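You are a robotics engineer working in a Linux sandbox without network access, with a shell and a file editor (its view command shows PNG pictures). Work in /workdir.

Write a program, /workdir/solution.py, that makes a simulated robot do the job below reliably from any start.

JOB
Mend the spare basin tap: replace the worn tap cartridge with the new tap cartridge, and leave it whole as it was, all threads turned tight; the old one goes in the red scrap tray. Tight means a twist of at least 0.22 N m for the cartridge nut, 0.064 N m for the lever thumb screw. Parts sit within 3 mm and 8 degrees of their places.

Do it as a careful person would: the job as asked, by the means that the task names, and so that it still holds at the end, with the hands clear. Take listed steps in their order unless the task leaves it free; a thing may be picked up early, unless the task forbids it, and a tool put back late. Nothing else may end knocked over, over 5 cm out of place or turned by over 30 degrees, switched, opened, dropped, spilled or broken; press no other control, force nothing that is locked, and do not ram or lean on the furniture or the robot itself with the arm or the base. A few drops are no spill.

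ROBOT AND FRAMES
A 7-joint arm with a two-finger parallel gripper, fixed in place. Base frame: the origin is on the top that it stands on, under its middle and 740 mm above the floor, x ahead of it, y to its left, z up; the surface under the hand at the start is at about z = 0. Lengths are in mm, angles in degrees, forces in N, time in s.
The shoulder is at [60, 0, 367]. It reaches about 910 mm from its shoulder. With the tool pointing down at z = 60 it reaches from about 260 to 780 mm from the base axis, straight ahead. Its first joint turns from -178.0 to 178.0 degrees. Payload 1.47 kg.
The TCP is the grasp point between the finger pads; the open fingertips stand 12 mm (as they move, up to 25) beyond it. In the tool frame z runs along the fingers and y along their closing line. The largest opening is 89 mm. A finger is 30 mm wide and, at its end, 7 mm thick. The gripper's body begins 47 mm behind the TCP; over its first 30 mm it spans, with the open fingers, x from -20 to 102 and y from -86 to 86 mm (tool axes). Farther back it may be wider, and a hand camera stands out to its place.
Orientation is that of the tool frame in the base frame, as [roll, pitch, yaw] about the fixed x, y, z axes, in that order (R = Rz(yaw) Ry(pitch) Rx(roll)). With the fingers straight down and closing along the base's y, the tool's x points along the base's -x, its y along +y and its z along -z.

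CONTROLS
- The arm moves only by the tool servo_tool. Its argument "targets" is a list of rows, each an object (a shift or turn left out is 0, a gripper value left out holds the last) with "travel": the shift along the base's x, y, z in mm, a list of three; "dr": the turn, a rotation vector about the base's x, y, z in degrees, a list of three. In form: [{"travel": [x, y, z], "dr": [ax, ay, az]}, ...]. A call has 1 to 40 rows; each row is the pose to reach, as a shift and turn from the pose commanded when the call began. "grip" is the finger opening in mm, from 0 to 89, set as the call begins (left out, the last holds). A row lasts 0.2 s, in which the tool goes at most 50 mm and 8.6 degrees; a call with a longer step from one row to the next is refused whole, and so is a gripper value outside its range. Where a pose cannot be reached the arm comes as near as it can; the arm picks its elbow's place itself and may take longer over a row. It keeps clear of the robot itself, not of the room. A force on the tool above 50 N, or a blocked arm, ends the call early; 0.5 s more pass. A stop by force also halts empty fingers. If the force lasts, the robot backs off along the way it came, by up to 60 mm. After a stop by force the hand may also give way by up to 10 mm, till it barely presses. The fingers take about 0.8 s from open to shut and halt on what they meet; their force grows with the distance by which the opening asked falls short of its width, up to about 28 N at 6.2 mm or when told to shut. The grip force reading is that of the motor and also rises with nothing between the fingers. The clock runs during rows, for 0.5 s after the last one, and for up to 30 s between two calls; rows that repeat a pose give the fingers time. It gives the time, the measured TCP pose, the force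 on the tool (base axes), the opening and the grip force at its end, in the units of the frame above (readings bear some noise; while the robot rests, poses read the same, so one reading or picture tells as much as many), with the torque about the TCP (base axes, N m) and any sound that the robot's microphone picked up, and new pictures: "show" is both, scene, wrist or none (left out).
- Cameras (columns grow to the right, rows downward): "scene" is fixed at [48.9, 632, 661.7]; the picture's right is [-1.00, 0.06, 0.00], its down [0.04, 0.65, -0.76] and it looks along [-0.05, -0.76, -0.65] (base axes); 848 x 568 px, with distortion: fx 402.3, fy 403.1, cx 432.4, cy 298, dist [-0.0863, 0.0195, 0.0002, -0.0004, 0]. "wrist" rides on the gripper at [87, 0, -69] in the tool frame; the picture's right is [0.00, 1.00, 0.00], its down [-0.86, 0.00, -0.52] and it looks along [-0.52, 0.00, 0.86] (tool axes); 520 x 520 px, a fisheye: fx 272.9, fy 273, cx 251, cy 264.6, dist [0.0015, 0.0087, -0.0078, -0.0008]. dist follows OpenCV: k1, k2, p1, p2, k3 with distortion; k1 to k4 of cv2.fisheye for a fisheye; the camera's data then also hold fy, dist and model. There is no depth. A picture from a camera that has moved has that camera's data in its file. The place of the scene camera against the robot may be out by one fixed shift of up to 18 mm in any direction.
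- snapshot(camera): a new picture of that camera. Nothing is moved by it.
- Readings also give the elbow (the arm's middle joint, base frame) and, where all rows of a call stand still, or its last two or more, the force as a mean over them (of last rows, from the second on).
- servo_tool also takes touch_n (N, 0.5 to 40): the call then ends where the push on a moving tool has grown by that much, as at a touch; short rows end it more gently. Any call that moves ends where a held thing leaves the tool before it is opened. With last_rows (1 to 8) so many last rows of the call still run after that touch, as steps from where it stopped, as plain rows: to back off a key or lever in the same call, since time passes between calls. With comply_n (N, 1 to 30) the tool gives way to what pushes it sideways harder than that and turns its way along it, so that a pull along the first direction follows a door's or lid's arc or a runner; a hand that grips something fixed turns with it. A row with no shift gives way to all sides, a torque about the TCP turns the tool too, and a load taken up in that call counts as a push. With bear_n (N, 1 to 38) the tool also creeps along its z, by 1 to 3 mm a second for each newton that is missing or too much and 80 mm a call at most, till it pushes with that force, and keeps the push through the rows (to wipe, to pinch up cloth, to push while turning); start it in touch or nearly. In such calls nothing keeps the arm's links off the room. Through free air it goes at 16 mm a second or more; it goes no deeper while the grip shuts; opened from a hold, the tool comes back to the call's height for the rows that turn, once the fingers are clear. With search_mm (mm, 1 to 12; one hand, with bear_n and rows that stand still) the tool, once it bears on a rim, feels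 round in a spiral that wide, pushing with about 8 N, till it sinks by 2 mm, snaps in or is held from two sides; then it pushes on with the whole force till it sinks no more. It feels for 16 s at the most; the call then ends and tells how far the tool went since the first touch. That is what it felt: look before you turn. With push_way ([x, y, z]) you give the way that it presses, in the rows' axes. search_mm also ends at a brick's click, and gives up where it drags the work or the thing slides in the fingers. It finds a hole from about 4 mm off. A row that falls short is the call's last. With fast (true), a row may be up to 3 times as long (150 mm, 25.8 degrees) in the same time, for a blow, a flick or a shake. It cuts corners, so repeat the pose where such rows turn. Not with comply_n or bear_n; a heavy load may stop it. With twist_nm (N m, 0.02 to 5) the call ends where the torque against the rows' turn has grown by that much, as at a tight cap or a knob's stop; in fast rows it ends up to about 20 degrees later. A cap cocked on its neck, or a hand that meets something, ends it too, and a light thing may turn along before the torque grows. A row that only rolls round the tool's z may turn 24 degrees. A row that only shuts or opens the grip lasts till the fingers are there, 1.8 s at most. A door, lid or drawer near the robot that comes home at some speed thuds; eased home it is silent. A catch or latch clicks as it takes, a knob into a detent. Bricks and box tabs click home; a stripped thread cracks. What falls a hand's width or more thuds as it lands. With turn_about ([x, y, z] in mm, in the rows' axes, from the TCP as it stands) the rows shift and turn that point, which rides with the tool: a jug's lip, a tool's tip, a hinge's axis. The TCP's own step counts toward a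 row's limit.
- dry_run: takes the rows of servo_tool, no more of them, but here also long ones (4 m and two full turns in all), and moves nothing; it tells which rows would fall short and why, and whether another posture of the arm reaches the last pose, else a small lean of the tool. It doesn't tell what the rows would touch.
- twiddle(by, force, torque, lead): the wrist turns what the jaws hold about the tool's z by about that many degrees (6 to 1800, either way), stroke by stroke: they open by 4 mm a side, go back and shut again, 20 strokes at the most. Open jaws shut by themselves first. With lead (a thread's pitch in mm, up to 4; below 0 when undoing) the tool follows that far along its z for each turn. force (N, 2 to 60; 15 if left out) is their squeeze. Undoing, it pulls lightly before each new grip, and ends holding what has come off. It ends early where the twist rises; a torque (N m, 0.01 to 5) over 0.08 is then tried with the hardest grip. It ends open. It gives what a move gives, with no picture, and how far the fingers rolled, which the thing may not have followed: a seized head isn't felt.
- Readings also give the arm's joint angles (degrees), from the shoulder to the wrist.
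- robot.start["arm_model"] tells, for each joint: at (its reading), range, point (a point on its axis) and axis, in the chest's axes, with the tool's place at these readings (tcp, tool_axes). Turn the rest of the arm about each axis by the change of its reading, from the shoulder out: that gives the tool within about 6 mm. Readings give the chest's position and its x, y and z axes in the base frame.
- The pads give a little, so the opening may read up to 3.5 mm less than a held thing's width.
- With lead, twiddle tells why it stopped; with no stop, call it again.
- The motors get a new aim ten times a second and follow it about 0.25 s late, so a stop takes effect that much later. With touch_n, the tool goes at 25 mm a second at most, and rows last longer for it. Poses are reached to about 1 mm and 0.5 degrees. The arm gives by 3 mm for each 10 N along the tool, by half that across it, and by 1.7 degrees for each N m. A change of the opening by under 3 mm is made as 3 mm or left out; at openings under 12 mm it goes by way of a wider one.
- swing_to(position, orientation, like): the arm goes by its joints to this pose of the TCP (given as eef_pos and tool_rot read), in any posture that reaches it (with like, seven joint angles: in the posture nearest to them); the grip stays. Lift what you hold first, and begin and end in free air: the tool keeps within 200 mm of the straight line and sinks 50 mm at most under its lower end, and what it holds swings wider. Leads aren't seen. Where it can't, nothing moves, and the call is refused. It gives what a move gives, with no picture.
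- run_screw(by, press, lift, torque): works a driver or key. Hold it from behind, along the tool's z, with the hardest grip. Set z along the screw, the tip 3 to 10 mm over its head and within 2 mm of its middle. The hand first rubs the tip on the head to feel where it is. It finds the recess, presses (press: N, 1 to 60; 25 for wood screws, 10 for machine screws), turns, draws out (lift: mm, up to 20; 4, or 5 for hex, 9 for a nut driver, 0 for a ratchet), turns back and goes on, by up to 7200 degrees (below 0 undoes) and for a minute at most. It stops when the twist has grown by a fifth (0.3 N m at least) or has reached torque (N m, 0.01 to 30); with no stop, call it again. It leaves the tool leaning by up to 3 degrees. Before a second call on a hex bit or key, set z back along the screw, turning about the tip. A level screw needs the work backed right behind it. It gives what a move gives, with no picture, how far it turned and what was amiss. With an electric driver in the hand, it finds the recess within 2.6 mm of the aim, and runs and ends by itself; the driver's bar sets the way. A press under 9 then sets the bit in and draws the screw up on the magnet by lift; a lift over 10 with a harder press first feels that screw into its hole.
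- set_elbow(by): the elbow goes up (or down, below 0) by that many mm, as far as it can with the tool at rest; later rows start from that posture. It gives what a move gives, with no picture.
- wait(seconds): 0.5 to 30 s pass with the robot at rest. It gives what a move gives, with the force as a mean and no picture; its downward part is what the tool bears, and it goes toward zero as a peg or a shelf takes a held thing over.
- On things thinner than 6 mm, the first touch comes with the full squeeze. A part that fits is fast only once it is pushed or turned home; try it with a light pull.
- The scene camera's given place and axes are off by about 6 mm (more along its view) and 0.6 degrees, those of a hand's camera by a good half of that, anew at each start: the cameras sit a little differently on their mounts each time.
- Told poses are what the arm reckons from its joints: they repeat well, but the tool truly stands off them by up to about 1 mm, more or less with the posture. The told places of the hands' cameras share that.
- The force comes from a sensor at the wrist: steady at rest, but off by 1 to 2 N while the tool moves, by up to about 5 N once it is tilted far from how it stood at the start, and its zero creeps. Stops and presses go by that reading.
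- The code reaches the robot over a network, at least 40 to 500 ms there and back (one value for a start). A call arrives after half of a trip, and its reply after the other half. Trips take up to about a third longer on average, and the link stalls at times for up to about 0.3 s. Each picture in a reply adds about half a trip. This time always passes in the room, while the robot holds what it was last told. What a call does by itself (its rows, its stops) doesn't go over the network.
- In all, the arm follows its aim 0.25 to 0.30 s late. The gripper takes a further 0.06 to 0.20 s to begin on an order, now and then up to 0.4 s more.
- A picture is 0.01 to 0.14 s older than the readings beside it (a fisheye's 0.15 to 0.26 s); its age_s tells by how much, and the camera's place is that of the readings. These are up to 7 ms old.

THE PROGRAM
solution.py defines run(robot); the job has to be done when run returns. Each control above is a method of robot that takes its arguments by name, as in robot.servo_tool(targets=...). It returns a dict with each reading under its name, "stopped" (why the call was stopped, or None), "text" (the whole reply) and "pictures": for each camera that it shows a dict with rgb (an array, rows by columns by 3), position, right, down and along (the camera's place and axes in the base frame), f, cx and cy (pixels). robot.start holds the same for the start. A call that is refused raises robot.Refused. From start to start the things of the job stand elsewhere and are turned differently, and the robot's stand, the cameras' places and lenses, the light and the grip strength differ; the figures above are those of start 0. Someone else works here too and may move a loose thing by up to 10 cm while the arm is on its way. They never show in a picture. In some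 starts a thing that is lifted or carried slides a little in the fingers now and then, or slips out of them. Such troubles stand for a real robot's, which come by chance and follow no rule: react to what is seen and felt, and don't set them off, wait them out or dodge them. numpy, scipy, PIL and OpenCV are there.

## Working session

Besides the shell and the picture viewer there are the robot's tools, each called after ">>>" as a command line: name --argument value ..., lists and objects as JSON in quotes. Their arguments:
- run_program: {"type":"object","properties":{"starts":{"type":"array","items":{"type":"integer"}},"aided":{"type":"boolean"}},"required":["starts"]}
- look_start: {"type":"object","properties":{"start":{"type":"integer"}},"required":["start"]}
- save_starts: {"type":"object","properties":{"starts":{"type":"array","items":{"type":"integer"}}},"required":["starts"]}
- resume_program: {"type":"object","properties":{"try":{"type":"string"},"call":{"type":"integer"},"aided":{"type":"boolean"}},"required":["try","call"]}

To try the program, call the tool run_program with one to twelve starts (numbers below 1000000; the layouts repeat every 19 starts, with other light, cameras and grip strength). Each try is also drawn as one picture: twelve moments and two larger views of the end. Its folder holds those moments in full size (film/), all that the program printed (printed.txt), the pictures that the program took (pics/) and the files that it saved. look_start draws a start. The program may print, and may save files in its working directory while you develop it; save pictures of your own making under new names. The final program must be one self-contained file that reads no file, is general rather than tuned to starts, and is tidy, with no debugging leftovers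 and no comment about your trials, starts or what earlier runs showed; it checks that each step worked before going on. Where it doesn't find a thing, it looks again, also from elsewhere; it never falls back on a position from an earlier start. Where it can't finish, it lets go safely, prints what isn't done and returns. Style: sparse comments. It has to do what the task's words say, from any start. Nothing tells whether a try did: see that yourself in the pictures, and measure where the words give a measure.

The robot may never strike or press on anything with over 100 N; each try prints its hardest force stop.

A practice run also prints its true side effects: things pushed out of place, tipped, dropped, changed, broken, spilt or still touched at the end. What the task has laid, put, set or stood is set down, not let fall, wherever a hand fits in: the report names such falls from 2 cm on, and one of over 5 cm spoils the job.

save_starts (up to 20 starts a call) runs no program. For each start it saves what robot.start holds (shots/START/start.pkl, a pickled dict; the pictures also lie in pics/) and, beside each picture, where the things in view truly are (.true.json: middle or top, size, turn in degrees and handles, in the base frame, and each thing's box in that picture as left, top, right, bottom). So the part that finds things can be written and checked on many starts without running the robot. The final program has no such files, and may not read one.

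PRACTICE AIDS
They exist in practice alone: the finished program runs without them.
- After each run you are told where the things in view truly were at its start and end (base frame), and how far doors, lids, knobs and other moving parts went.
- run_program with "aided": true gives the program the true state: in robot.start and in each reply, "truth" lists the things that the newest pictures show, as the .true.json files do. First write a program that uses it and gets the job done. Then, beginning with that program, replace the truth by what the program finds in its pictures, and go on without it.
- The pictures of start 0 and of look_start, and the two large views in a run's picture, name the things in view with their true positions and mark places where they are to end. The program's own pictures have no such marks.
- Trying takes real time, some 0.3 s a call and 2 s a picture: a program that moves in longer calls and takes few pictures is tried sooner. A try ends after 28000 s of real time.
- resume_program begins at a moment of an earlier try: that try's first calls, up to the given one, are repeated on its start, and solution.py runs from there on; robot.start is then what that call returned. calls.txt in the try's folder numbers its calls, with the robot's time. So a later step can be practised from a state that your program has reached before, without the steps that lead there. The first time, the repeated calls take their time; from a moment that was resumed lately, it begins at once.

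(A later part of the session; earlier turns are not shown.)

```bash
cd /workdir && wc -l dev/*.py dev/build.sh && cat dev/build.sh && cat dev/motion.py
```

```text
    56 dev/a1.py
    41 dev/base.py
   164 dev/bench.py
    53 dev/cam.py
    59 dev/coarse.py
    16 dev/crop.py
    87 dev/dbg.py
    26 dev/ds.py
    12 dev/e1.py
    14 dev/e2.py
    21 dev/e3.py
    12 dev/e4.py
    25 dev/e5.py
    21 dev/e6.py
    26 dev/e7.py
    27 dev/e8.py
    16 dev/e9.py
    64 dev/find.py
    32 dev/inject.py
   584 dev/job.py
     9 dev/mont.py
   158 dev/motion.py
    66 dev/parts.py
    41 dev/plate.py
     4 dev/pv.py
    46 dev/replay.py
   109 dev/shape.py
    15 dev/show.py
    13 dev/stats.py
    13 dev/t1.py
    22 dev/t10.py
    29 dev/t11.py
    24 dev/t12.py
    16 dev/t13.py
    21 dev/t14.py
    17 dev/t15.py
     7 dev/t16.py
    15 dev/t17.py
    11 dev/t18.py
    12 dev/t19.py
    11 dev/t2.py
    25 dev/t20.py
    11 dev/t21.py
    33 dev/t22.py
     9 dev/t23.py
    29 dev/t3.py
    22 dev/t4.py
    18 dev/t5.py
    15 dev/t6.py
    31 dev/t7.py
    19 dev/t8.py
    26 dev/t9.py
    49 dev/x1.py
    75 dev/x2.py
    10 dev/x3.py
     4 dev/build.sh
  2391 total
#!/bin/bash
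cd /workdir
cat dev/motion.py dev/cam.py dev/coarse.py dev/plate.py dev/shape.py dev/find.py dev/parts.py dev/bench.py dev/job.py "$@" > solution.py
python3 -m pyflakes solution.py 2>/dev/null || python3 -c "import ast;ast.parse(open('solution.py').read())"
"""Replaces the cartridge of the spare basin tap. Lengths are in mm, angles in degrees."""
from collections import namedtuple
from dataclasses import dataclass
from itertools import product

import cv2
import numpy as np
from scipy.ndimage import gaussian_filter1d
from scipy.optimize import least_squares, minimize
from scipy.spatial.transform import Rotation as Rot

UP = np.array([0., 0., 1.])
DOWN = Rot.from_euler('xyz', [180, 0, 180], degrees=True)
SPARE = 18.  # by which the fingers open wider than what they take


class Trouble(Exception):
    pass


def wrap(a, period=360.):
    return (a + period / 2) % period - period / 2


def way(deg):
    return np.array([np.cos(np.radians(deg)), np.sin(np.radians(deg)), 0.])


def bearing(v):
    return float(np.degrees(np.arctan2(v[1], v[0])))


def unit(v):
    return v / (np.linalg.norm(v, axis=-1, keepdims=True) + 1e-9)


def apart(a, b):
    return np.linalg.norm((a - b)[..., :2], axis=-1)


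def at(p, z):
    return np.array([p[0], p[1], z], float)


def turn(deg):
    return Rot.from_euler('z', deg, degrees=True)


def tilt(rot):
    return np.degrees(np.arccos(np.clip(rot.apply(UP)[2], -1, 1)))


def first(pair):
    return pair[0]


def attitude(yaw, lean):
    """Yaw is the way that the hand's camera looks; a lean about the closing line raises the camera."""
    return turn(yaw) * Rot.from_euler('y', lean, degrees=True) * DOWN


def heading(yaw, place):
    """The same yaw, unwrapped so that the last joint stays in its range at that place."""
    middle = bearing(place) - 180
    return middle + wrap(yaw - middle)


def strain(yaw, place):
    return max(abs(wrap(yaw + 180 - bearing(place))) - 140, 0)


def stretch(place, rot):
    """How far the wrist lies beyond the arm's reach with the TCP high over a place."""
    wrist = at(place, 260) - rot.apply(270 * UP)
    return max(np.hypot(np.hypot(*wrist[:2]) - 60, wrist[2] - 367) - 720, 0)


def within_reach(place, z):
    radius = np.hypot(*place[:2])
    return at(place * np.clip(radius, 310, 745 - 0.4 * (z - 220)) / radius, z)


class Hand:
    """Moves the tool to absolute poses, keeping track of the pose last commanded."""

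    def __init__(self, robot):
        self.robot, self.last = robot, robot.start
        self.lean = self.rise = self.load = 0.
        self.sync()

    pos = property(lambda self: np.array(self.last['eef_pos'], float) - self.rise * UP)
    opening = property(lambda self: self.last['opening'])
    twist = property(lambda self: self.last['moment'][2])

    def sync(self):
        rot = Rot.from_euler('xyz', self.last['tool_rot'], degrees=True)
        q = (rot * DOWN.inv()).as_quat()
        guess = bearing(self.pos) - 180 - self.last['joint angles'][6]
        self.p, self.yaw = self.pos, guess + wrap(2 * np.degrees(np.arctan2(q[2], q[3])) - guess)
        self.slant = turn(-self.yaw) * rot

    def do(self, name, **args):
        """Makes a call and tells whether it ran to its end."""
        self.last = getattr(self.robot, name)(**args)
        self.sync()
        stopped = self.last['stopped'] or ''
        if self.load and (self.opening < self.load - 4 or 'left the tool' in stopped):
            self.load = 0.
            raise Trouble('it slipped out of the fingers')
        return not stopped and 'out of reach' not in self.last['text']

    def path(self, p, yaw, lean, count):
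        tip = (attitude(0, lean) * self.slant.inv()).as_rotvec()
        return [(self.p + f * (p - self.p), self.yaw + f * (yaw - self.yaw), Rot.from_rotvec(f * tip) * self.slant)
                for f in np.arange(1, count + 1) / count]

    def rows(self, poses):
        back = (turn(self.yaw) * self.slant).inv()
        return [{'travel': (p - self.p).tolist(), 'dr': (turn(yaw) * slant * back).as_rotvec(degrees=True).tolist()}
                for p, yaw, slant in poses]

    def move(self, p=None, yaw=None, lean=None, step=40., spin=8., hold=1, **args):
        p = self.p if p is None else p
        yaw = self.yaw if yaw is None else yaw
        self.lean = self.lean if lean is None else lean
        angle = abs(yaw - self.yaw) + np.degrees((attitude(0, self.lean) * self.slant.inv()).magnitude())
        count = int(np.ceil(max(np.linalg.norm(p - self.p) / step, angle / spin, 1)))
        poses, chunk = self.path(p, yaw, self.lean, count), min(40 - hold, int(160 * count / max(angle, 1)))
        while poses:
            now, poses = poses[:chunk], poses[chunk:]
            if not self.do('servo_tool', targets=self.rows(now + now[-1:] * (0 if poses else hold)), **args):
                return False
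            self.p, self.yaw, self.slant = now[-1]
        return True

    def reaches(self, p, yaw, lean):
        poses = self.path(at(p, self.p[2]), heading(yaw, p), lean, 8)
        try:
            reply = self.robot.dry_run(targets=self.rows(poses + [(p, *poses[-1][1:])]))
        except self.robot.Refused:
            return False
        return 'every row is in reach' in reply['text']

    def touch(self, z, force=2.5, step=3.):
        """Goes straight down toward z and tells whether it met something."""
        return not self.move(at(self.p, z), step=step, touch_n=force, hold=0)

    def bear(self, force, turns=(0,) * 6):
        """Pushes along the fingers while giving way sideways."""
        self.do('servo_tool', targets=[{'dr': [0, 0, a]} for a in turns], bear_n=force, comply_n=1.5)

    def clasp(self, width):
        self.move(grip=0, hold=0)
        return abs(self.opening - width) < 4

    def release(self, width):
        self.load = 0.
        self.move(grip=width + SPARE, hold=0)
```

```bash
cd /workdir && cat dev/parts.py dev/bench.py
```

```text
@dataclass(eq=False)
class Part:
    name: str
    shape: Shape
    lies: tuple  # roll and pitch of each way it may come to rest
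    width: float  # between the pads
    seat: float  # height of its foot when fitted
    hold: float  # TCP over its foot
    top: float  # over its foot, where the fingertips press on it
    free: float  # over its seat: clear of the tap,
    entered: float  # on its way in,
    rests: float  # and all the way in, but not yet fastened
    pitch: float = 0.
    tight: float = 0.  # N m


ROUND = ((0, 0), (0, 90), (0, 180))
CARTRIDGE = Shape([(0, 0), (12.5, 0), (12.5, 38), (5.8, 38), (5.8, 65), (0, 65)])
SCREW = Part('thumb screw', Shape([(0, 0), (1.8, 0), (1.8, 6), (10.8, 6), (10.8, 19.5), (0, 20)]), ROUND + ((0, 30),),
             width=22, seat=162, hold=33, top=20, free=10, entered=4, rests=4, pitch=1., tight=0.09)
LEVER = Part('lever', Shape([(8, 0), (21, 0), (21, 21), (3.5, 21)], hollow=13,
                            blade=[(22, 0, 16.5), (83, 0, 28)], dots=[(2.6, 21, 15), (2.6, 21, -15)]),
             ((0, 0), (180, -5), (90, 9), (-90, 9), (0, 88)),
             width=42, seat=147, hold=27, top=20.9, free=17, entered=8, rests=3)
DOME = Part('dome', Shape([(22.3, 0), (24, 0), (24, 34), (21, 39), (9, 39)], hollow=35), ROUND,
            width=48, seat=107, hold=33, top=39.3, free=34, entered=13, rests=3.5)
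NUT = Part('cartridge nut', Shape([(17.7, 0), (20.5, 0), (20.5, 25), (9, 25)], hollow=23), ROUND,
           width=41, seat=112, hold=29, top=25, free=31, entered=12, rests=5.5, pitch=1.5, tight=0.27)
WORN, NEW = (Part(age + ' cartridge', CARTRIDGE, ROUND[:2], width=10, seat=95, hold=69, top=38, free=28, entered=16,
                  rests=2) for age in ('worn', 'new'))


def attitudes(part, leaning):
    """The ways in which a part may lie on a level floor, or lean on something."""
    lies = part.lies
    if leaning and part is LEVER:
        lies = [(roll, pitch) for roll in range(0, 360, 30) for pitch in (-20, 0, 20)]
    elif leaning:
        lies = [(0, pitch) for pitch in range(20, 180, 25)]
    for roll, pitch in lies:
        plain = part is not LEVER and pitch % 180 == 0
        for yaw in range(0, 1 if plain else 360, 10 if part is LEVER else 15):
            yield Rot.from_euler('xyz', (roll, pitch, yaw), degrees=True)


def fit_pose(views, part, point, reach, edge=np.min, leaning=False):
    """Score and pose of a part within reach of a point that is level with its lowest (or highest) edge."""
    shifts = grid(reach, 2., (-1.,))
    found = sorted((slide(views, part.shape, part.shape.resting(rot, point, edge), shifts, 2.)
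                    for rot in attitudes(part, leaning)), key=first)
    return max((refine(views, part.shape, pose) for _, pose in found[-5:]), key=first)


def difference(old, new):
    """How much two pictures of one place differ, apart from light and small shifts."""
    old, new = (log - cv2.GaussianBlur(log, (0, 0), 18) for log in (old, new))
    near = np.ones((3, 3))
    return np.clip(np.maximum(new - cv2.dilate(old, near), cv2.erode(old, near) - new).max(-1) - 0.08, 0, 0.6)


def hidden(view, points, balls):
    """Which of the points lie in line with one of the balls (x, y, z, radius)."""
    rays, middles = unit(points - view.origin), balls[:, :3] - view.origin
    return ((middles ** 2).sum(1) - (rays @ middles.T) ** 2 < (balls[:, 3] + 4) ** 2).any(-1)


class Slab(namedtuple('Slab', 'middle yaw half')):
    """A level rectangle; yaw is its long way."""

    def holds(self, points, margin=0.):
        local = (points - self.middle) @ turn(self.yaw).as_matrix()
        return (np.abs(local[..., :2]) < np.subtract(self.half, margin)).all(-1)

    def rim(self, z, inset, radius=6):
        a, b = np.subtract(self.half, inset)
        local = [(x, y, 0) for x in np.linspace(-a, a, 12) for y in (-b, b)]
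        local += [(x, y, 0) for x in (-a, a) for y in np.linspace(-b, b, 10)[1:-1]]
        return [(*p, radius) for p in at(self.middle, z - radius) + turn(self.yaw).apply(local)]


Grip = namedtuple('Grip', 'place yaw lean lean_after width spare')


def hand_boxes(opening):
    """Fingertips, fingers, body, camera and wrist as boxes in the tool's axes."""
    w = opening / 2
    return np.array([[(-15, w, 0), (15, w + 8, FINGERTIP)], [(-15, -w - 8, 0), (15, -w, FINGERTIP)],
                     [(-15, w, -47), (15, w + 20, 0)], [(-15, -w - 20, -47), (15, -w, 0)],
                     [(-27, -w - 43, -85), (27, w + 43, -47)], [(20, -20, -130), (102, 20, -50)],
                     [(-58, -20, -130), (0, 20, -85)], [(-45, -55, -330), (45, 55, -85)]])


def corners(boxes):
    return np.vstack([box(*b.T) for b in boxes])


class Bench:
    """Where things are. A part in `loose` is off the tap; its pose is None while it is held or astray.

    `blocked` holds unseen obstacles, `cramped` the places a part had to be moved from, and `snags` the places and
    yaws at which the open fingers were stopped on their way down.
    """

    def __init__(self):
        self.board = self.plate = self.tray = self.axis = None
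        self.loose, self.blocked, self.cramped, self.snags = {NEW: None}, [], [], []

    front = property(lambda self: self.plate.yaw + 90)
    facing = property(lambda self: self.plate.yaw + 270)

    def floor(self, points):
        z = np.zeros(points.shape[:-1])
        for slab, level in ((self.board, BOARD_Z), (self.plate, PLATE_Z), (self.tray, TRAY_Z)):
            z = np.where(slab.holds(points), level, z) if slab else z
        return z

    def seated(self, part):
        return Pose(at(self.axis, part.seat), turn(self.front))

    def things(self, but=None):
        """The tap and the parts as balls (x, y, z, radius)."""
        balls = [(*at(self.axis, z), 27) for z in range(35, 100, 12)]
        balls += [(*at(self.axis + r * way(self.front), 74), 16) for r in range(30, 101, 10)]
        for part in (SCREW, LEVER, DOME, NUT, WORN, NEW):
            pose = self.loose.get(part, self.seated(part))
            if pose and part is not but:
                balls += [(*(pose.place + pose.rot.apply(p)), radius) for p, radius in part.shape.balls]
        return np.array(balls)

    def room(self, places, rot, boxes, but):
        """The least gap to other things, and to the leaflet behind the board, with the TCP at each of the places."""
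        rims = self.plate.rim(PLATE_Z, 6) + (self.tray.rim(TRAY_RIM, 2) if self.tray else [])
        balls = np.vstack([self.things(but)] + rims + self.blocked)
        local = (balls[:, :3] - places[:, None]) @ rot.as_matrix()
        gaps = [(np.linalg.norm(local - np.clip(local, *b), axis=-1) - balls[:, 3]).min(1) for b in boxes]
        points = places[:, None] + rot.apply(corners(boxes))
        back = (points - self.board.middle) @ way(self.board.yaw + 90) + BOARD_HALF[1] + 20 + 0.3 * points[..., 2]
        return np.min(gaps + [back.min(1)], 0)

    def snagged(self, places, yaw):
        return sum((apart(places, place) < 12) * (abs(wrap(yaw - was, 180)) < 25) for place, was in self.snags)

    def comfort(self, part, place, yaw):
        """Above zero where the hand can take a standing part in the usual grip."""
        rot = attitude(yaw, 0)
        room = self.room(place + part.hold * UP[None], rot, hand_boxes(part.width + SPARE), part)[0]
        return min(room, 8) + 1 - 0.3 * strain(yaw, place) - stretch(place, rot) - 12 * self.snagged(place, yaw)

    def in_tray(self, part, pose):
        points = part.shape.points(pose)
        return self.tray.holds(points).all() and points[:, 2].min() < TRAY_Z + 8

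    def free_places(self, part, grip, lean, opening):
        """Hand places and yaws that set a held part down on the board, the best first."""
        spots = self.board.middle + turn(self.board.yaw).apply(box(range(-380, 381, 10), range(-70, 101, 10), [0]))
        spots = spots[(apart(spots, self.axis) > 135) & (np.abs(apart(spots, 0 * UP) - 540) < 200)]
        own = part.shape.points(grip)
        boxes = np.concatenate([hand_boxes(opening), [(own.min(0), own.max(0))]])
        options, cost = [], 0.3 * apart(spots, self.axis) + 0.6 * np.maximum(apart(spots, 0 * UP) - 660, 0)
        cost += sum(25 * (apart(spots, spot) < 50) for spot in self.cramped)
        for swing in range(-180, 180, 30):
            yaw, rot = self.facing + swing, attitude(self.facing + swing, lean)
            places = spots - rot.apply(part.shape.centre(grip))
            places[:, 2] = BOARD_Z - rot.apply(np.vstack([own, corners(boxes[:-1])]))[:, 2].min()
            room = self.room(places, rot, boxes, part)
            flat = (self.floor(places[:, None] + rot.apply(corners(boxes[-1:]))) == BOARD_Z).all(1)
            value = 8 * np.minimum(room, 15) + 2 * np.minimum(room, 25) - cost - 1e4 * ((room < 4) | ~flat)
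            best = value.argmax()
            nose, awkward = bearing((rot * grip.rot).apply((1, 0, 0))), 4 * strain(yaw, places[best])
            if part is LEVER and tilt(rot * grip.rot) > 90:  # it is turned over best with its blade toward the robot
                awkward += abs(wrap(nose + 180 - bearing(spots[best])))
            else:
                awkward += abs(wrap(nose - self.front) if part is LEVER else swing) * (0.1 if lean else 1)
            options.append((value[best] - awkward, places[best], yaw))
        return [(place, yaw) for value, place, yaw in sorted(options, key=first, reverse=True) if value > -5e3]

    def sides(self, part, pose):
        """Where the fingers can close on a part as it lies: yaw, width, points to cover, tilts to turn it to."""
        shape, axis = part.shape, pose.rot.apply(UP)
        radius, low, high = max(shape.walls)
        wall = pose.place + np.outer(np.arange(low + 0.5, high), axis)
        stages = () if part is WORN else (0, 57) if part is LEVER else [pitch for _, pitch in part.lies]
        if part is LEVER:
            yaws = bearing(pose.rot.apply((0, 1, 0))) + np.array([90, 270])
            blade = pose.place + pose.rot.apply(np.linspace(*shape.blade, 61)[18:25])
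            return [(yaw, *side) for yaw in yaws for side in ((2 * radius, wall, stages), (18, blade, ()))]
        if not 10 < tilt(pose.rot) < 170:
            return [(self.facing + a, 2 * radius, wall, stages) for a in range(0, 360, 30)]
        length, ends = np.ptp(shape.points(pose) @ way(bearing(axis))), shape.centre(pose) + box([0], [0], range(-4, 5))
        return ([(bearing(axis) + a, 2 * radius, wall, stages) for a in (0, 180)] +
                [(bearing(axis) + a, length, ends, ()) for a in (90, 270)])

    def holds(self, part, wall, yaw, lean, opening):
        """Places of the TCP at which the pads cover the points of `wall`, and how good each is."""
        rot, boxes = attitude(yaw, lean), hand_boxes(opening)
        places = wall.mean(0) + turn(yaw).apply(box(range(-30, 31, 2), [0], range(-10, 60)))
        local = (wall - places[:, None]) @ rot.as_matrix()
        depth = np.minimum(15 - np.abs(local[..., 0]), FINGERTIP - 1 - local[..., 2])
        value = 4 * np.minimum(np.clip(depth / 5, 0, 1).sum(1), 12) - 0.3 * np.abs(local[..., 0].mean(1))
        ok = (value > 12) & (local[..., 2].min(1) > -5)
        ends = places[ok, None] + rot.apply(corners(boxes))
        ok[ok] = (ends[..., 2] - self.floor(ends)).min(1) > 1
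        places, value = places[ok], value[ok]
        room = self.room(places, rot, boxes, part)
        value += 6 * np.minimum(room, 5) - 1e4 * (room < -2) + 0.2 * (places - wall.mean(0))[:, 2] - 0.2 * abs(lean)
        value -= 3 * strain(yaw, wall[0]) + 5 * stretch(wall[0], rot) + 50 * self.snagged(places, yaw)
        return places, value

    def grips(self, part, pose):
        """Ways to take a part and turn it toward upright, the best first."""
        shape, axis, lying, options = part.shape, pose.rot.apply(UP), tilt(pose.rot), []
        points, nose = shape.points(pose), pose.rot.apply((1, 0, 0)) if part is LEVER else axis
        for (yaw, width, wall, stages), spare, lean in product(self.sides(part, pose), (SPARE, 10), range(-40, 66, 5)):
            places, value = self.holds(part, wall, yaw, lean, width + spare)
            value += 2 * spare + 10 * (nose @ way(yaw) < 0) - 0.01 * abs(wrap(yaw - self.facing))
            rot, signed = attitude(yaw, lean), bearing((axis[2], axis @ way(yaw)))
            turns = {(round(wrap(s * end - signed)), end) for end in stages for s in (1, -1) if end < lying - 10}
            for by, end in turns | {(0, lying)}:
                if not (len(places) and -55 <= lean + by <= 80):
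                    continue
                up = (rot * attitude(yaw, lean + by).inv()).apply(UP)
                lowest, tips = (points @ up).min(), (rot.apply(corners(hand_boxes(width + spare))) @ up).min()
                fall = np.maximum(lowest + 1 - places @ up - tips, 0)
                sinks = shape.centre(pose) @ up - lowest - shape.middle[2]
                allowed = (fall <= (25 if end == 57 else 0)) & ((by == 0) | (sinks < 20))
                worth = value + (60 + 0.3 * (lying - end)) * (by != 0) - 0.2 * abs(lean + by) - fall - 1e4 * ~allowed
                options.append((worth.max(), Grip(places[worth.argmax()], yaw, lean, lean + by, width, spare)))
        return [grip for worth, grip in sorted(options, key=first, reverse=True) if worth > -5e3]
```

```bash
cd /workdir && cat dev/job.py
```

```text
Held = namedtuple('Held', 'part grip lean usual')  # grip: its pose in the tool's axes; lean: to set it down with
PECKS = [(0, 0), (1.5, 0), (-1.5, 0), (0.8, 1.4), (-0.8, -1.4), (0.8, -1.4), (-0.8, 1.4), (3, 0), (-3, 0),
         (2.3, 1.4), (-2.3, -1.4), (2.3, -1.4), (-2.3, 1.4), (4.5, 0), (-4.5, 0)]
WIGGLE = (1.5, 3, 1.5, 0, -1.5, -3, -1.5, 0, 2.5, 5, 2.5, 0, -2.5, -5, -2.5, 0, 0)


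class Job:
    def __init__(self, robot):
        self.robot, self.hand, self.bench = robot, Hand(robot), Bench()
        self.mount, self.offset = np.zeros(6), np.zeros(3)
        self.overviews, self.errors = [], {}
        self.held = self.things_at_first = None

    # Looking

    def look(self):
        return View(self.robot.snapshot(camera='wrist')['pictures']['wrist'], self.mount)

    def travel(self, place, yaw=None, z=CARRY, lean=0., **args):
        hand = self.hand
        if hand.p[2] < z - 1:
            hand.move(at(hand.p, z), hold=0)
        yaw = heading(self.bench.facing if yaw is None else yaw, place)
        if not hand.move(at(place, z), yaw, lean, step=48, **args):
            raise Trouble('the arm did not get there')

    def look_from(self, place, yaw, z=CARRY, **args):
        place = within_reach(place, z)
        if self.hand.p[2] < CARRY - 1:
            self.hand.move(at(self.hand.p, CARRY), hold=0)
        yaw = bearing(place) - 180 + np.clip(wrap(yaw + 180 - bearing(place)), -160, 160)
        self.hand.move(place, yaw, 0., step=48, **args)
        return self.look()

    def mat(self, view):
        _, log, ok = view.plan(self.bench.board.middle, self.bench.board.yaw, (400, 140), 8)
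        return np.median(log[ok], 0)

    def locate_board(self):
        score, middle, yaw = max((find_board(View(p)) for p in self.robot.start['pictures'].values()), key=first)
        for sector in (0, 45, 90, 0, -45, -90):
            if score > 0.45:
                front = yaw + 90 if way(yaw + 90) @ middle > 0 else yaw - 90
                view = self.look_from(middle, front + 270, 380)
                score, middle, yaw = find_board(view)
                if score > 0.45:
                    self.bench.board = Slab(at(middle, BOARD_Z), front - 90 + wrap(yaw + 90 - front, 180), BOARD_HALF)
                    return view
            score, middle, yaw = find_board(self.look_from(520 * way(sector), sector - 180, 420))
        raise Trouble('the board with the tap is not in sight')

    def locate_tap(self):
        """Looks at the tap from all sides, which also gives the camera's true mount."""
        bench = self.bench
        views, self.overviews = [self.locate_board()], []
        middle, front = find_plate(views[0], bench.board.middle, bench.board.yaw + 90)
        for side, z in ((0, 240), (270, 240), (180, 330), (90, 240), (180, CARRY)):
            station = middle - AXIS_BEHIND_MIDDLE * way(front), front + side, z
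            views.append(self.look_from(*station, grip=89))
            self.overviews.append((station, views[-1]))
        middle, front, share, mount = fit_plate(views, middle, front)
        if share < 0.3:
            raise Trouble("the tap's plate is not clearly seen")

        def likeness(front):
            axis = middle - AXIS_BEHIND_MIDDLE * way(front)
            return sum(slide(views, part.shape, Pose(at(axis, part.seat), turn(front)), grid(4, 1), 1.5)[0]
                       for part in (SCREW, LEVER))

        self.mount, front = mount, max((front, front + 180), key=likeness)
        bench.plate, bench.axis = Slab(middle, front - 90, PLATE_HALF), middle - AXIS_BEHIND_MIDDLE * way(front)
        for view in views:
            self.note_loose_things(view)
        self.things_at_first = bench.things()

    def note_loose_things(self, view):
        """Takes the places of the blue cartridge and the red tray from a picture; tells whether it shows the tray."""
        bench, mat = self.bench, self.mat(view)
        points, log, ok = view.plan(at(bench.board.middle, 30), bench.board.yaw, (470, 200), 2)
        tap = cover(view, drum(27, 20, 182) + bench.axis, view.project(points).reshape(-1, 2)).reshape(ok.shape)
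        ok &= (apart(points, bench.axis) > 50) & (tap < 0.5)
        for patch, area in blobs((blueness(log, mat) > 0.5) & ok, points, 2)[:1]:
            if area > 250 and NEW in bench.loose and not (self.hand.load and self.held.part is NEW):
                bench.loose[NEW] = Pose(at(patch.mean(0), bench.floor(patch.mean(0))), turn(0))
        for patch, area in blobs((redness(log, mat) > 0.5) & ok, points, 2)[:1]:
            (x, y), size, angle = cv2.minAreaRect(patch[:, :2].astype(np.float32))
            if area > 6000 and min(size) > 80 and 100 < max(size) < 135:
                bench.tray = Slab(np.array([x, y, 0.]), angle if size[0] > size[1] else angle + 90, TRAY_HALF)
                return True
        return False

    def over_tap(self, **args):
        """Goes over the tap and sees where it stands now."""
        bench = self.bench
        for side, up in ((0, 0), (0, 0), (30, 10), (-30, 20), (0, 40), (0, 40)):
            self.travel(bench.axis, bench.facing + side, CARRY + up, **args)
            view = self.look()
            middle, front, share, _ = fit_plate([view], bench.plate.middle, bench.front, self.mount)
            if share < 0.4:
                middle, front = find_plate(view, bench.board.middle, bench.front)
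                middle, front, share, _ = fit_plate([view], middle, front, self.mount)
            if share >= 0.4:
                before, bench.plate = bench.axis, Slab(middle, front - 90, PLATE_HALF)
                bench.axis = middle - AXIS_BEHIND_MIDDLE * way(front) + self.offset
                if apart(bench.axis, before) < 4:
                    self.note_loose_things(view)
                    return view
        raise Trouble('the tap is not clearly seen')

    def over_tray(self):
        """Goes over the tray and waits till it is seen at rest."""
        bench = self.bench
        for attempt in range(10):
            before = bench.tray
            view = before and self.look_from(before.middle, bench.facing + 90 * (attempt // 2), self.carry_height())
            if not (view and self.note_loose_things(view)):
                side = (1, -1, 0)[attempt % 3] * 200 * way(bench.board.yaw)
                self.note_loose_things(self.look_from(bench.board.middle + side, bench.facing, 340))
            elif apart(bench.tray.middle, before.middle) < 4:
                return
        raise Trouble('the red tray is not in sight')

    def sight(self, part, pose, slack):
        """The pose of a part seen standing near the given one, from where the hand is, or None."""
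        views = [self.look()]
        seen = refine(views, part.shape, slide(views, part.shape, pose, grid(10, 1), 1.5)[1], free=False)[1]
        return seen if quality(views, part.shape, seen) > 0.08 and apart(seen.place, pose.place) < slack else None

    def mistaken(self, views, part, pose):
        """Tells whether the colour speaks against a part, or another one is seen to stand in that place."""
        inside = pose.place + pose.rot.apply(drum(8, 10, 20))
        blue = np.mean([blueness(view.sample(view.project(inside)), self.mat(view)) for view in views])
        near = [(other.shape, where) for other, where in self.bench.loose.items()
                if where and other is not part and apart(other.shape.centre(where), part.shape.centre(pose)) < 15]
        return (blue > 0.4) != (part is NEW) or any(
            quality(views, shape, slide(views, shape, where, grid(4, 1), 1.5)[1]) > 0.15 for shape, where in near)

    def inspect(self, part, point, edge=np.min):
        """Looks from three sides at a part that lies about a point: how well it is seen, and its pose."""
        bench, shape, z = self.bench, part.shape, max(CARRY, point[2] + 70)
        views = [self.look_from(point, bearing(point) - 180 + side, z) for side in (-120, 0, 120)]
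        score, pose = fit_pose(views, part, point, 26, edge)
        if quality(views, shape, pose) < 0.2:
            foot = at(point, bench.floor(point + grid(30, 30)).min()) if edge is np.min else point
            pose = max((score, pose), fit_pose(views, part, foot, 26, edge, leaning=True), key=first)[1]
        seen = 0. if self.mistaken(views, part, pose) else quality(views, shape, pose)
        points = shape.points(pose)
        floor = bench.floor(points)
        gap, slack = (points[:, 2] - floor).min(), 7 if np.ptp(floor) else 14
        pose = Pose(pose.place - UP * gap * (gap < 6), pose.rot)
        for rest in (pitch for _, pitch in part.lies if part is not LEVER and abs(pitch - tilt(pose.rot)) < slack):
            rot = Rot.from_euler('yz', (rest, bearing(pose.rot.apply(UP))), degrees=True)
            pose = shape.resting(rot, at(shape.centre(pose), shape.points(pose)[:, 2].min()))
        return seen, pose

    def survey(self, part):
        """Looks over the board again: the pictures, points on it, and how much at each speaks for the part."""
        bench, views, signs = self.bench, [], 0.
        level = at(bench.board.middle, BOARD_Z) + part.shape.middle
        for station, before in self.overviews[:4]:
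            view = self.look_from(*station, grip=89)
            self.note_loose_things(view)
            (points, new, ok), (_, old, _) = (v.plan(level, bench.board.yaw, (540, 280), 2) for v in (view, before))
            sign = difference(old, new) * np.where(hidden(view, points, self.things_at_first), 0.2, 1)
            sign = blueness(new, self.mat(view)) / 2 if part is NEW else sign
            signs = signs + cv2.GaussianBlur(sign * ok * ~hidden(view, points, bench.things(part)), (0, 0), 5)
            views.append(view)
        return views, points, signs * np.where(bench.board.holds(points, -20), 1, 0.4) * (apart(points, 0 * UP) < 850)

    def search(self, part):
        bench, shape = self.bench, part.shape
        views, points, signs = self.survey(part)
        guesses, left = [], signs.copy()
        while len(guesses) < 8 and left.max() > max(0.03, 0.1 * signs.max()):
            spot = points.reshape(-1, 3)[left.argmax()]
            left[apart(points, spot) < 30] = 0
            guesses.append(fit_pose(views, part, at(spot, bench.floor(spot)), 20))
        best = (0.12, None)
        for point in (shape.centre(pose) for _, pose in sorted(guesses, key=first, reverse=True)[:4]):
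            seen, pose = self.inspect(part, at(point, bench.floor(point)))
            if signs[apart(points, shape.centre(pose)) < 15].max(initial=0) > 0.03:
                best = max(best, (seen, pose), key=first)
            if best[0] > 0.2:
                break
        if not best[1]:
            bench.loose[part] = None
            raise Trouble('it is not in sight')
        return best[1]

    # Feeling

    def feel_top(self, part, start=12.):
        """Lowers the fingertips onto a part on the tap and tells how far it lies over its seat."""
        hand, z = self.hand, part.seat + part.top + FINGERTIP
        hand.move(at(self.bench.axis, max(z + start, hand.p[2])), hold=0)
        hand.move(at(self.bench.axis, z + start), grip=15 if part.width < 30 else 20, hold=3)
        return hand.pos[2] - z if hand.touch(z - 3, 2.5, 2) else -np.inf

    def centre_on_tap(self):
        """Finds the tap's height and axis by feel, at the thumb screw."""
        hand, bench = self.hand, self.bench
        self.over_tap(grip=15)
        over = self.feel_top(SCREW)
        if abs(over) > 3:
            raise Trouble('the thumb screw is not where it was seen')
        hand.rise += over
        hand.sync()
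        hand.move(hand.p + 10 * UP, grip=40, hold=3)
        axis = bench.axis.copy()
        for yaw in (bench.facing - 90, bench.facing):
            for _ in range(3):
                hand.move(at(axis, SCREW.seat + SCREW.hold), heading(yaw, axis), step=8, spin=20, fast=True)
                if not hand.clasp(SCREW.width):
                    hand.release(SCREW.width)
                    raise Trouble('the thumb screw is not between the fingers')
                shift = (hand.pos - axis) @ way(yaw + 90)
                axis += shift * way(yaw + 90)
                hand.release(SCREW.width)
                if abs(shift) < 0.8:
                    break
        self.offset, bench.axis = self.offset + axis - bench.axis, axis

    # Taking and putting down

    def carry_height(self):
        return CARRY + 60 if self.hand.load and not self.held.usual else CARRY

    def take_up(self, part, pose=None, lean=None):
        """Notes that the fingers hold a part; a lean is given for a grip that is not the usual one."""
        hand = self.hand
        pose = pose or Pose(hand.p - part.hold * UP, turn(hand.yaw + 180))
        back = attitude(hand.yaw, hand.lean).inv()
        self.held = Held(part, Pose(back.apply(pose.place - hand.p), back * pose.rot), lean or 0., lean is None)
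        self.bench.loose[part], hand.load = None, hand.opening

    def lower_and_clasp(self, z, width):
        hand = self.hand
        hand.move(at(hand.p, min(z + 45, hand.p[2])), hold=0)
        if hand.touch(z, 4, 5):
            hand.move(hand.p + UP)
        if hand.p[2] > z + 5:
            self.bench.snags.append((hand.p, hand.yaw))
            raise Trouble('the fingers meet something')
        if not hand.clasp(width):
            hand.release(width)
            raise Trouble('it is not between the fingers')

    def lift(self):
        hand = self.hand
        if not hand.move(hand.p + 20 * UP, step=3, touch_n=14, hold=0):
            hand.release(hand.load)
            raise Trouble('it is stuck')
        hand.move(at(hand.p, max(hand.p[2], CARRY)), step=8 if hand.p[2] > 130 else 25, hold=0)

    def put_down(self, floor):
        """Lowers the held part till it touches, lets go and backs away from it."""
        hand, part, grip = self.hand, self.held.part, self.held.grip
        rot, width = attitude(hand.yaw, hand.lean), hand.load
        z = floor - rot.apply(np.vstack([part.shape.points(grip), corners(hand_boxes(width))]))[:, 2].min()
        hand.move(at(hand.p, z + 60), hold=0)
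        if hand.touch(z + 16, 3, 5):
            self.bench.blocked.append((*at(hand.p, floor + 10), 35))
            raise Trouble('something is in the way')
        if not hand.touch(z - 10, 2, 2.5):
            raise Trouble('there is nothing to set it on')
        pose = part.shape.resting(rot * grip.rot, at(hand.pos + rot.apply(part.shape.centre(grip)), floor))
        hand.release(width)
        self.bench.loose[part] = pose
        hand.move(hand.p + 55 * UP, step=20)
        return pose

    def park(self):
        hand, (part, grip, lean, usual), z = self.hand, self.held, self.carry_height()
        if hand.p[2] < z - 1:
            hand.move(at(hand.p, z), step=15, hold=0)
        options = self.bench.free_places(part, grip, lean, hand.load + SPARE)
        place, yaw = next((option for option in options if usual or hand.reaches(*option, lean)), (None, None))
        if place is None:
            raise Trouble('there is no free place for it on the board')
        self.travel(place, yaw, z, lean)
        pose = self.put_down(BOARD_Z)
        seen = usual and part.width > 10 and self.sight(part, pose, 4.5)
        if seen:
            self.bench.loose[part] = seen
            self.errors.setdefault(part, turn(-hand.yaw).apply(seen.place - pose.place))

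    def true_place(self, seen, yaw):
        """Takes off the error that showed on parts that the hand had just put down."""
        return seen - turn(yaw).apply(np.median(list(self.errors.values()) or [np.zeros(3)], 0))

    def take(self, part, slack):
        """Takes a standing part in the usual grip, if it is seen within `slack` of its last place."""
        hand, bench, pose = self.hand, self.bench, self.bench.loose[part]
        own = bearing(pose.rot.apply((-1, 0, 0)))
        yaw = max(own + np.arange(0, 1 if part is LEVER else 360, 15),
                  key=lambda yaw: bench.comfort(part, pose.place, yaw) - 0.03 * abs(wrap(yaw - own)))
        if bench.comfort(part, pose.place, yaw) < 0:
            return False
        self.travel(pose.place, yaw, grip=part.width + SPARE, hold=0)
        for _ in range(4):
            hand.move(pose.place + (part.hold + 55) * UP)
            before, pose = pose, self.sight(part, pose, slack)
            if not pose:
                return False
            if apart(pose.place, before.place) < 2:
                break
        bench.loose[part] = pose
        askew = wrap(bearing(pose.rot.apply((-1, 0, 0))) - own)
        hand.move(at(self.true_place(pose.place, yaw), hand.p[2]), hand.yaw + askew, hold=0)
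        self.lower_and_clasp(pose.place[2] + part.hold, part.width)
        self.take_up(part)
        self.lift()
        return True

    def take_cartridge(self):
        """Takes the new cartridge by the flats of its stem, centring it from two sides."""
        hand, bench = self.hand, self.bench

        def comfort(*yaws):
            return min(bench.comfort(NEW, place, yaw) for yaw in yaws) - 0.01 * abs(wrap(yaws[-1] - bench.facing))

        def view_from(yaw, z):
            hand.move(place + z * UP, heading(yaw, place))
            return self.look()

        self.note_loose_things(self.look_from(bench.loose[NEW].place, bench.facing))
        place = bench.loose[NEW].place
        yaw = max(range(0, 360, 15), key=lambda yaw: comfort(yaw - 60, yaw + 60, yaw))
        self.travel(place, yaw - 60, grip=NEW.width + SPARE, hold=0)
        views = [view_from(yaw + side, 128) for side in (-60, 0, 60)]
        place, rib, match = fit_cartridge(views, [self.mat(view) for view in views], place)
        yaw, last = max(((rib + a + b, rib + a) for a in (0, 90, 180, 270) for b in (90, -90)), key=lambda yaws:
                        comfort(*yaws) - 0.02 * abs(wrap(yaws[1] - rib - 180)))
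        if match < 0.78 or comfort(yaw, last) < -2:
            return False
        view = view_from(yaw, 118)
        before, place = place, fit_cartridge([view], [self.mat(view)], place)[0]
        if apart(place, before) > 4:
            return False
        hand.move(at(self.true_place(place, yaw), hand.p[2]), hold=0)
        self.lower_and_clasp(place[2] + NEW.hold, NEW.width)
        hand.release(NEW.width)
        hand.move(yaw=heading(last, place))
        self.lower_and_clasp(hand.p[2], NEW.width)
        self.take_up(NEW, Pose(hand.p - NEW.hold * UP, turn(rib)))
        self.lift()
        return True

    def pick(self, part, pose):
        """Takes a part as it lies, so that the hand can turn it toward upright."""
        hand, z = self.hand, CARRY + 40
        hand.move(at(hand.p, max(hand.p[2], z)), hold=0)
        grip = next((grip for grip in self.bench.grips(part, pose)[:40] if hand.reaches(*grip[:3])), None)
        if not grip:
            raise Trouble('the hand cannot get at it')
        if grip.lean == grip.lean_after:
            self.bench.cramped.append(grip.place)
        self.travel(grip.place, grip.yaw, z, grip.lean, grip=grip.width + grip.spare)
        self.lower_and_clasp(grip.place[2], grip.width)
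        self.take_up(part, pose, grip.lean_after)
        self.lift()

    def topple(self, pose):
        """Tips the lever, which lies on its side, over onto its foot."""
        hand, axis = self.hand, way(bearing(pose.rot.apply(UP)))
        start = LEVER.shape.centre(pose) + 36 * axis + (FINGERTIP + 11) * UP
        yaw = max(bearing(axis) + np.array([0, 180]), key=lambda yaw: self.bench.comfort(LEVER, start, yaw))
        self.travel(start, yaw, grip=15)
        hand.move(start + 45 * UP, hold=0)
        if not hand.touch(start[2], 3, 5):
            hand.move(start - 34 * axis, step=3, touch_n=6)

    def recover(self, part, relocate=False):
        """Finds a part that is astray; ends with it standing on the board, or in the hand if it is the worn one."""
        hand, bench = self.hand, self.bench
        for _ in range(6):
            pose = None
            if not bench.loose[part]:
                self.over_tap()
                over = self.feel_top(part, 45)
                hand.move(hand.p + 10 * UP, hold=0)
                if over > -3:
                    seen, pose = self.inspect(part, at(bench.axis, part.seat + part.top + over), np.max)
                    pose = pose if seen > 0.1 else None
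                if -3 < over < part.rests + 1 and (not pose or tilt(pose.rot) < 12 or part.width == 10):
                    self.take_off(part, over, bearing(pose.rot.apply((-1, 0, 0))) if pose and part is LEVER else None)
            if not hand.load:
                pose = pose or self.search(part)
                aloft = pose.place[2] > TRAY_RIM + 40
                bench.loose[part] = None if aloft else pose
                if bench.in_tray(part, pose) if part is WORN else tilt(pose.rot) < 10 and not (aloft or relocate):
                    return
                if part is LEVER and abs(pose.rot.apply((0, 1, 0))[2]) > 0.8 and not aloft:
                    self.topple(pose)
                    continue
                self.pick(part, pose)
            if part is WORN and hand.load < 30:
                return
            usual, relocate = self.held.usual, False
            self.park()
            if usual:
                return
        raise Trouble('it could not be stood upright')

    # The tap

    def comes_away(self):
        """Pulls lightly on what the fingers hold; twice, as a strain that eases can end the first pull."""
        hand, z = self.hand, self.hand.p[2] + 7
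        return any(hand.move(at(hand.p, z), step=2, touch_n=force, hold=0) for force in (3, 5))

    def unscrew(self, part, z):
        hand, axis = self.hand, self.bench.axis
        middle, highest = bearing(axis) - 180, part.seat + part.hold + 4 * part.pitch
        for stroke in range(8):
            if self.comes_away() and abs(hand.opening - part.width) < 4:
                return
            hand.move(at(axis, z), grip=part.width + 14, hold=0)
            hand.move(at(axis, z), middle - 140, spin=24, fast=True, hold=0)
            if not hand.clasp(part.width):
                break
            z = min(z + part.pitch * 280 / 360, highest)
            hand.move(at(axis, z), middle + 140, spin=24, fast=True, hold=0, twist_nm=0.2 if stroke else 2)
        hand.release(part.width)
        raise Trouble('it does not come off its thread')

    def take_off(self, part, over=0., yaw=None):
        z = part.seat + part.hold + over
        self.over_tap(grip=part.width + SPARE)
        self.travel(self.bench.axis, yaw, hold=0)
        self.bench.loose[part] = None
        self.lower_and_clasp(z, part.width)
        if part.pitch:
            self.unscrew(part, z)
        self.take_up(part)
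        self.lift()

    def scrap(self):
        hand, bench, (part, grip, lean, _) = self.hand, self.bench, self.held
        self.over_tray()
        yaw, z = hand.yaw, self.carry_height()
        self.travel(bench.tray.middle - attitude(yaw, lean).apply(part.shape.centre(grip)), yaw, z, lean)
        pose = self.put_down(TRAY_Z)
        self.over_tray()
        if not bench.in_tray(part, pose):
            raise Trouble('it is not in the tray')

    def lower_on(self, part):
        """Lowers the held part over the tap, a little to the side each time, till it goes in."""
        hand, bench = self.hand, self.bench
        askew = bearing((DOWN * self.held.grip.rot).apply((1, 0, 0)))
        self.over_tap()
        yaw, z = heading(bench.front - askew, bench.axis), part.seat + part.hold
        clear = z + part.free + 10
        if part is SCREW:  # its hole is shallow, so the depth is taken against the lever's top beside it
            hand.move(at(bench.axis + 9 * way(yaw), clear), yaw)
            hand.touch(z, 3, 3)
            z = hand.pos[2] - (LEVER.seat + LEVER.top - SCREW.seat)
            hand.move(at(hand.p, clear), hold=0)
        for dx, dy in PECKS:
            hand.move(at(bench.axis + dx * way(yaw) + dy * way(yaw + 90), clear), yaw)
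            hand.touch(z - 4, 3, 3)
            if part.rests < hand.pos[2] - z < part.entered:
                hand.bear(5, WIGGLE)
            if hand.pos[2] - z < part.rests:
                return hand.release(part.width)
            clear = max(z + part.free, hand.pos[2] + 4)
            hand.move(at(hand.p, clear), step=8, hold=0)
        raise Trouble('it does not go on')

    def press_home(self, part):
        hand = self.hand
        over = self.feel_top(part)
        for _ in range(3):
            if not -2 < over < part.rests + 2:
                break
            hand.bear(26)
            over = self.feel_top(part, 6)
            if over < 0.6:
                break
        if abs(over) > 1:
            raise Trouble('it does not go home')

    def holds_twist(self, part):
        """Leans on a thread in small steps and tells whether it bears the twist."""
        hand = self.hand
        rest, firm = hand.twist, False
        if hand.clasp(part.width):
            for _ in range(10):
                hand.move(yaw=hand.yaw - 15 / part.width - 0.2)
                firm = hand.twist - rest >= part.tight
                if firm:
                    break
        hand.release(part.width)
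        return firm

    def screw_home(self, part):
        hand, axis, z = self.hand, self.bench.axis, part.seat + part.hold
        hand.move(at(axis, z + 2.5 * part.pitch))
        for _ in range(6):
            stopped = not hand.do('twiddle', by=720, force=20, lead=part.pitch, torque=1.1 * part.tight)
            if hand.opening < part.width / 2:
                raise Trouble('it is not between the fingers')
            hand.move(at(axis, max(hand.p[2], z)))
            if stopped and self.holds_twist(part):
                if abs(self.feel_top(part)) > 1.5:
                    raise Trouble('it went tight before it was home')
                return
        raise Trouble('it does not turn tight')

    # The steps

    def find_tap(self, again):
        self.locate_tap()
        self.centre_on_tap()

    def remove(self, part, again):
        if part in self.bench.loose:
            self.recover(part)
        else:
            self.take_off(part)
        if self.hand.load:
            self.scrap() if part is WORN else self.park()

    def fit(self, part, again):
        bench = self.bench
        for attempt in range(again, again + 5):
            if attempt or not bench.loose[part] or tilt(bench.loose[part].rot) > 10:
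                self.recover(part, attempt % 3 == 2)
            if self.take_cartridge() if part is NEW else self.take(part, 10 if attempt else 3.5):
                break
        else:
            raise Trouble('it could not be picked up')
        self.lower_on(part)
        self.screw_home(part) if part.pitch else self.press_home(part)
        if part is LEVER:
            self.over_tap(grip=60)
            seen = self.sight(part, bench.seated(part), 5)
            if seen and abs(wrap(bearing(seen.rot.apply((1, 0, 0))) - bench.front)) > 7:
                raise Trouble('it does not point along the spout')
        del bench.loose[part]

    def withdraw(self):
        """Sets down whatever the hand holds and takes the hand clear."""
        hand = self.hand
        for attempt in range(6):
            try:
                if hand.load and attempt < 4:
                    self.park()
                elif hand.load:
                    self.put_down(self.bench.floor(hand.p))
                elif hand.opening > 3 and hand.last['grasp_force'] > 10:
                    hand.release(hand.opening)
                if hand.move(at(hand.p, max(hand.p[2], CARRY + 30)), step=15):
                    return
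            except (Trouble, self.robot.Refused):
                continue

    def attend(self, step, *args):
        """Tries a step till it works; gives None, or what went wrong last."""
        for again in range(6):
            try:
                return step(*args, again)
            except (Trouble, self.robot.Refused) as trouble:
                reason = str(trouble)
                self.withdraw()
        return reason


def run(robot):
    job = Job(robot)
    steps = [('find the tap', job.find_tap)]
    steps += [('take off the ' + part.name, job.remove, part) for part in (SCREW, LEVER, DOME, NUT)]
    steps += [('put the worn cartridge in the tray', job.remove, WORN)]
    steps += [('fit the ' + part.name, job.fit, part) for part in (NEW, NUT, DOME, LEVER, SCREW)]
    for count, (task, *step) in enumerate(steps):
        reason = job.attend(*step)
        if reason:
            print('Not done: %s (%s)' % (task, reason), *(later[0] for later in steps[count + 1:]), sep='; ')
            return
    job.withdraw()
    print('The tap is mended.')
```

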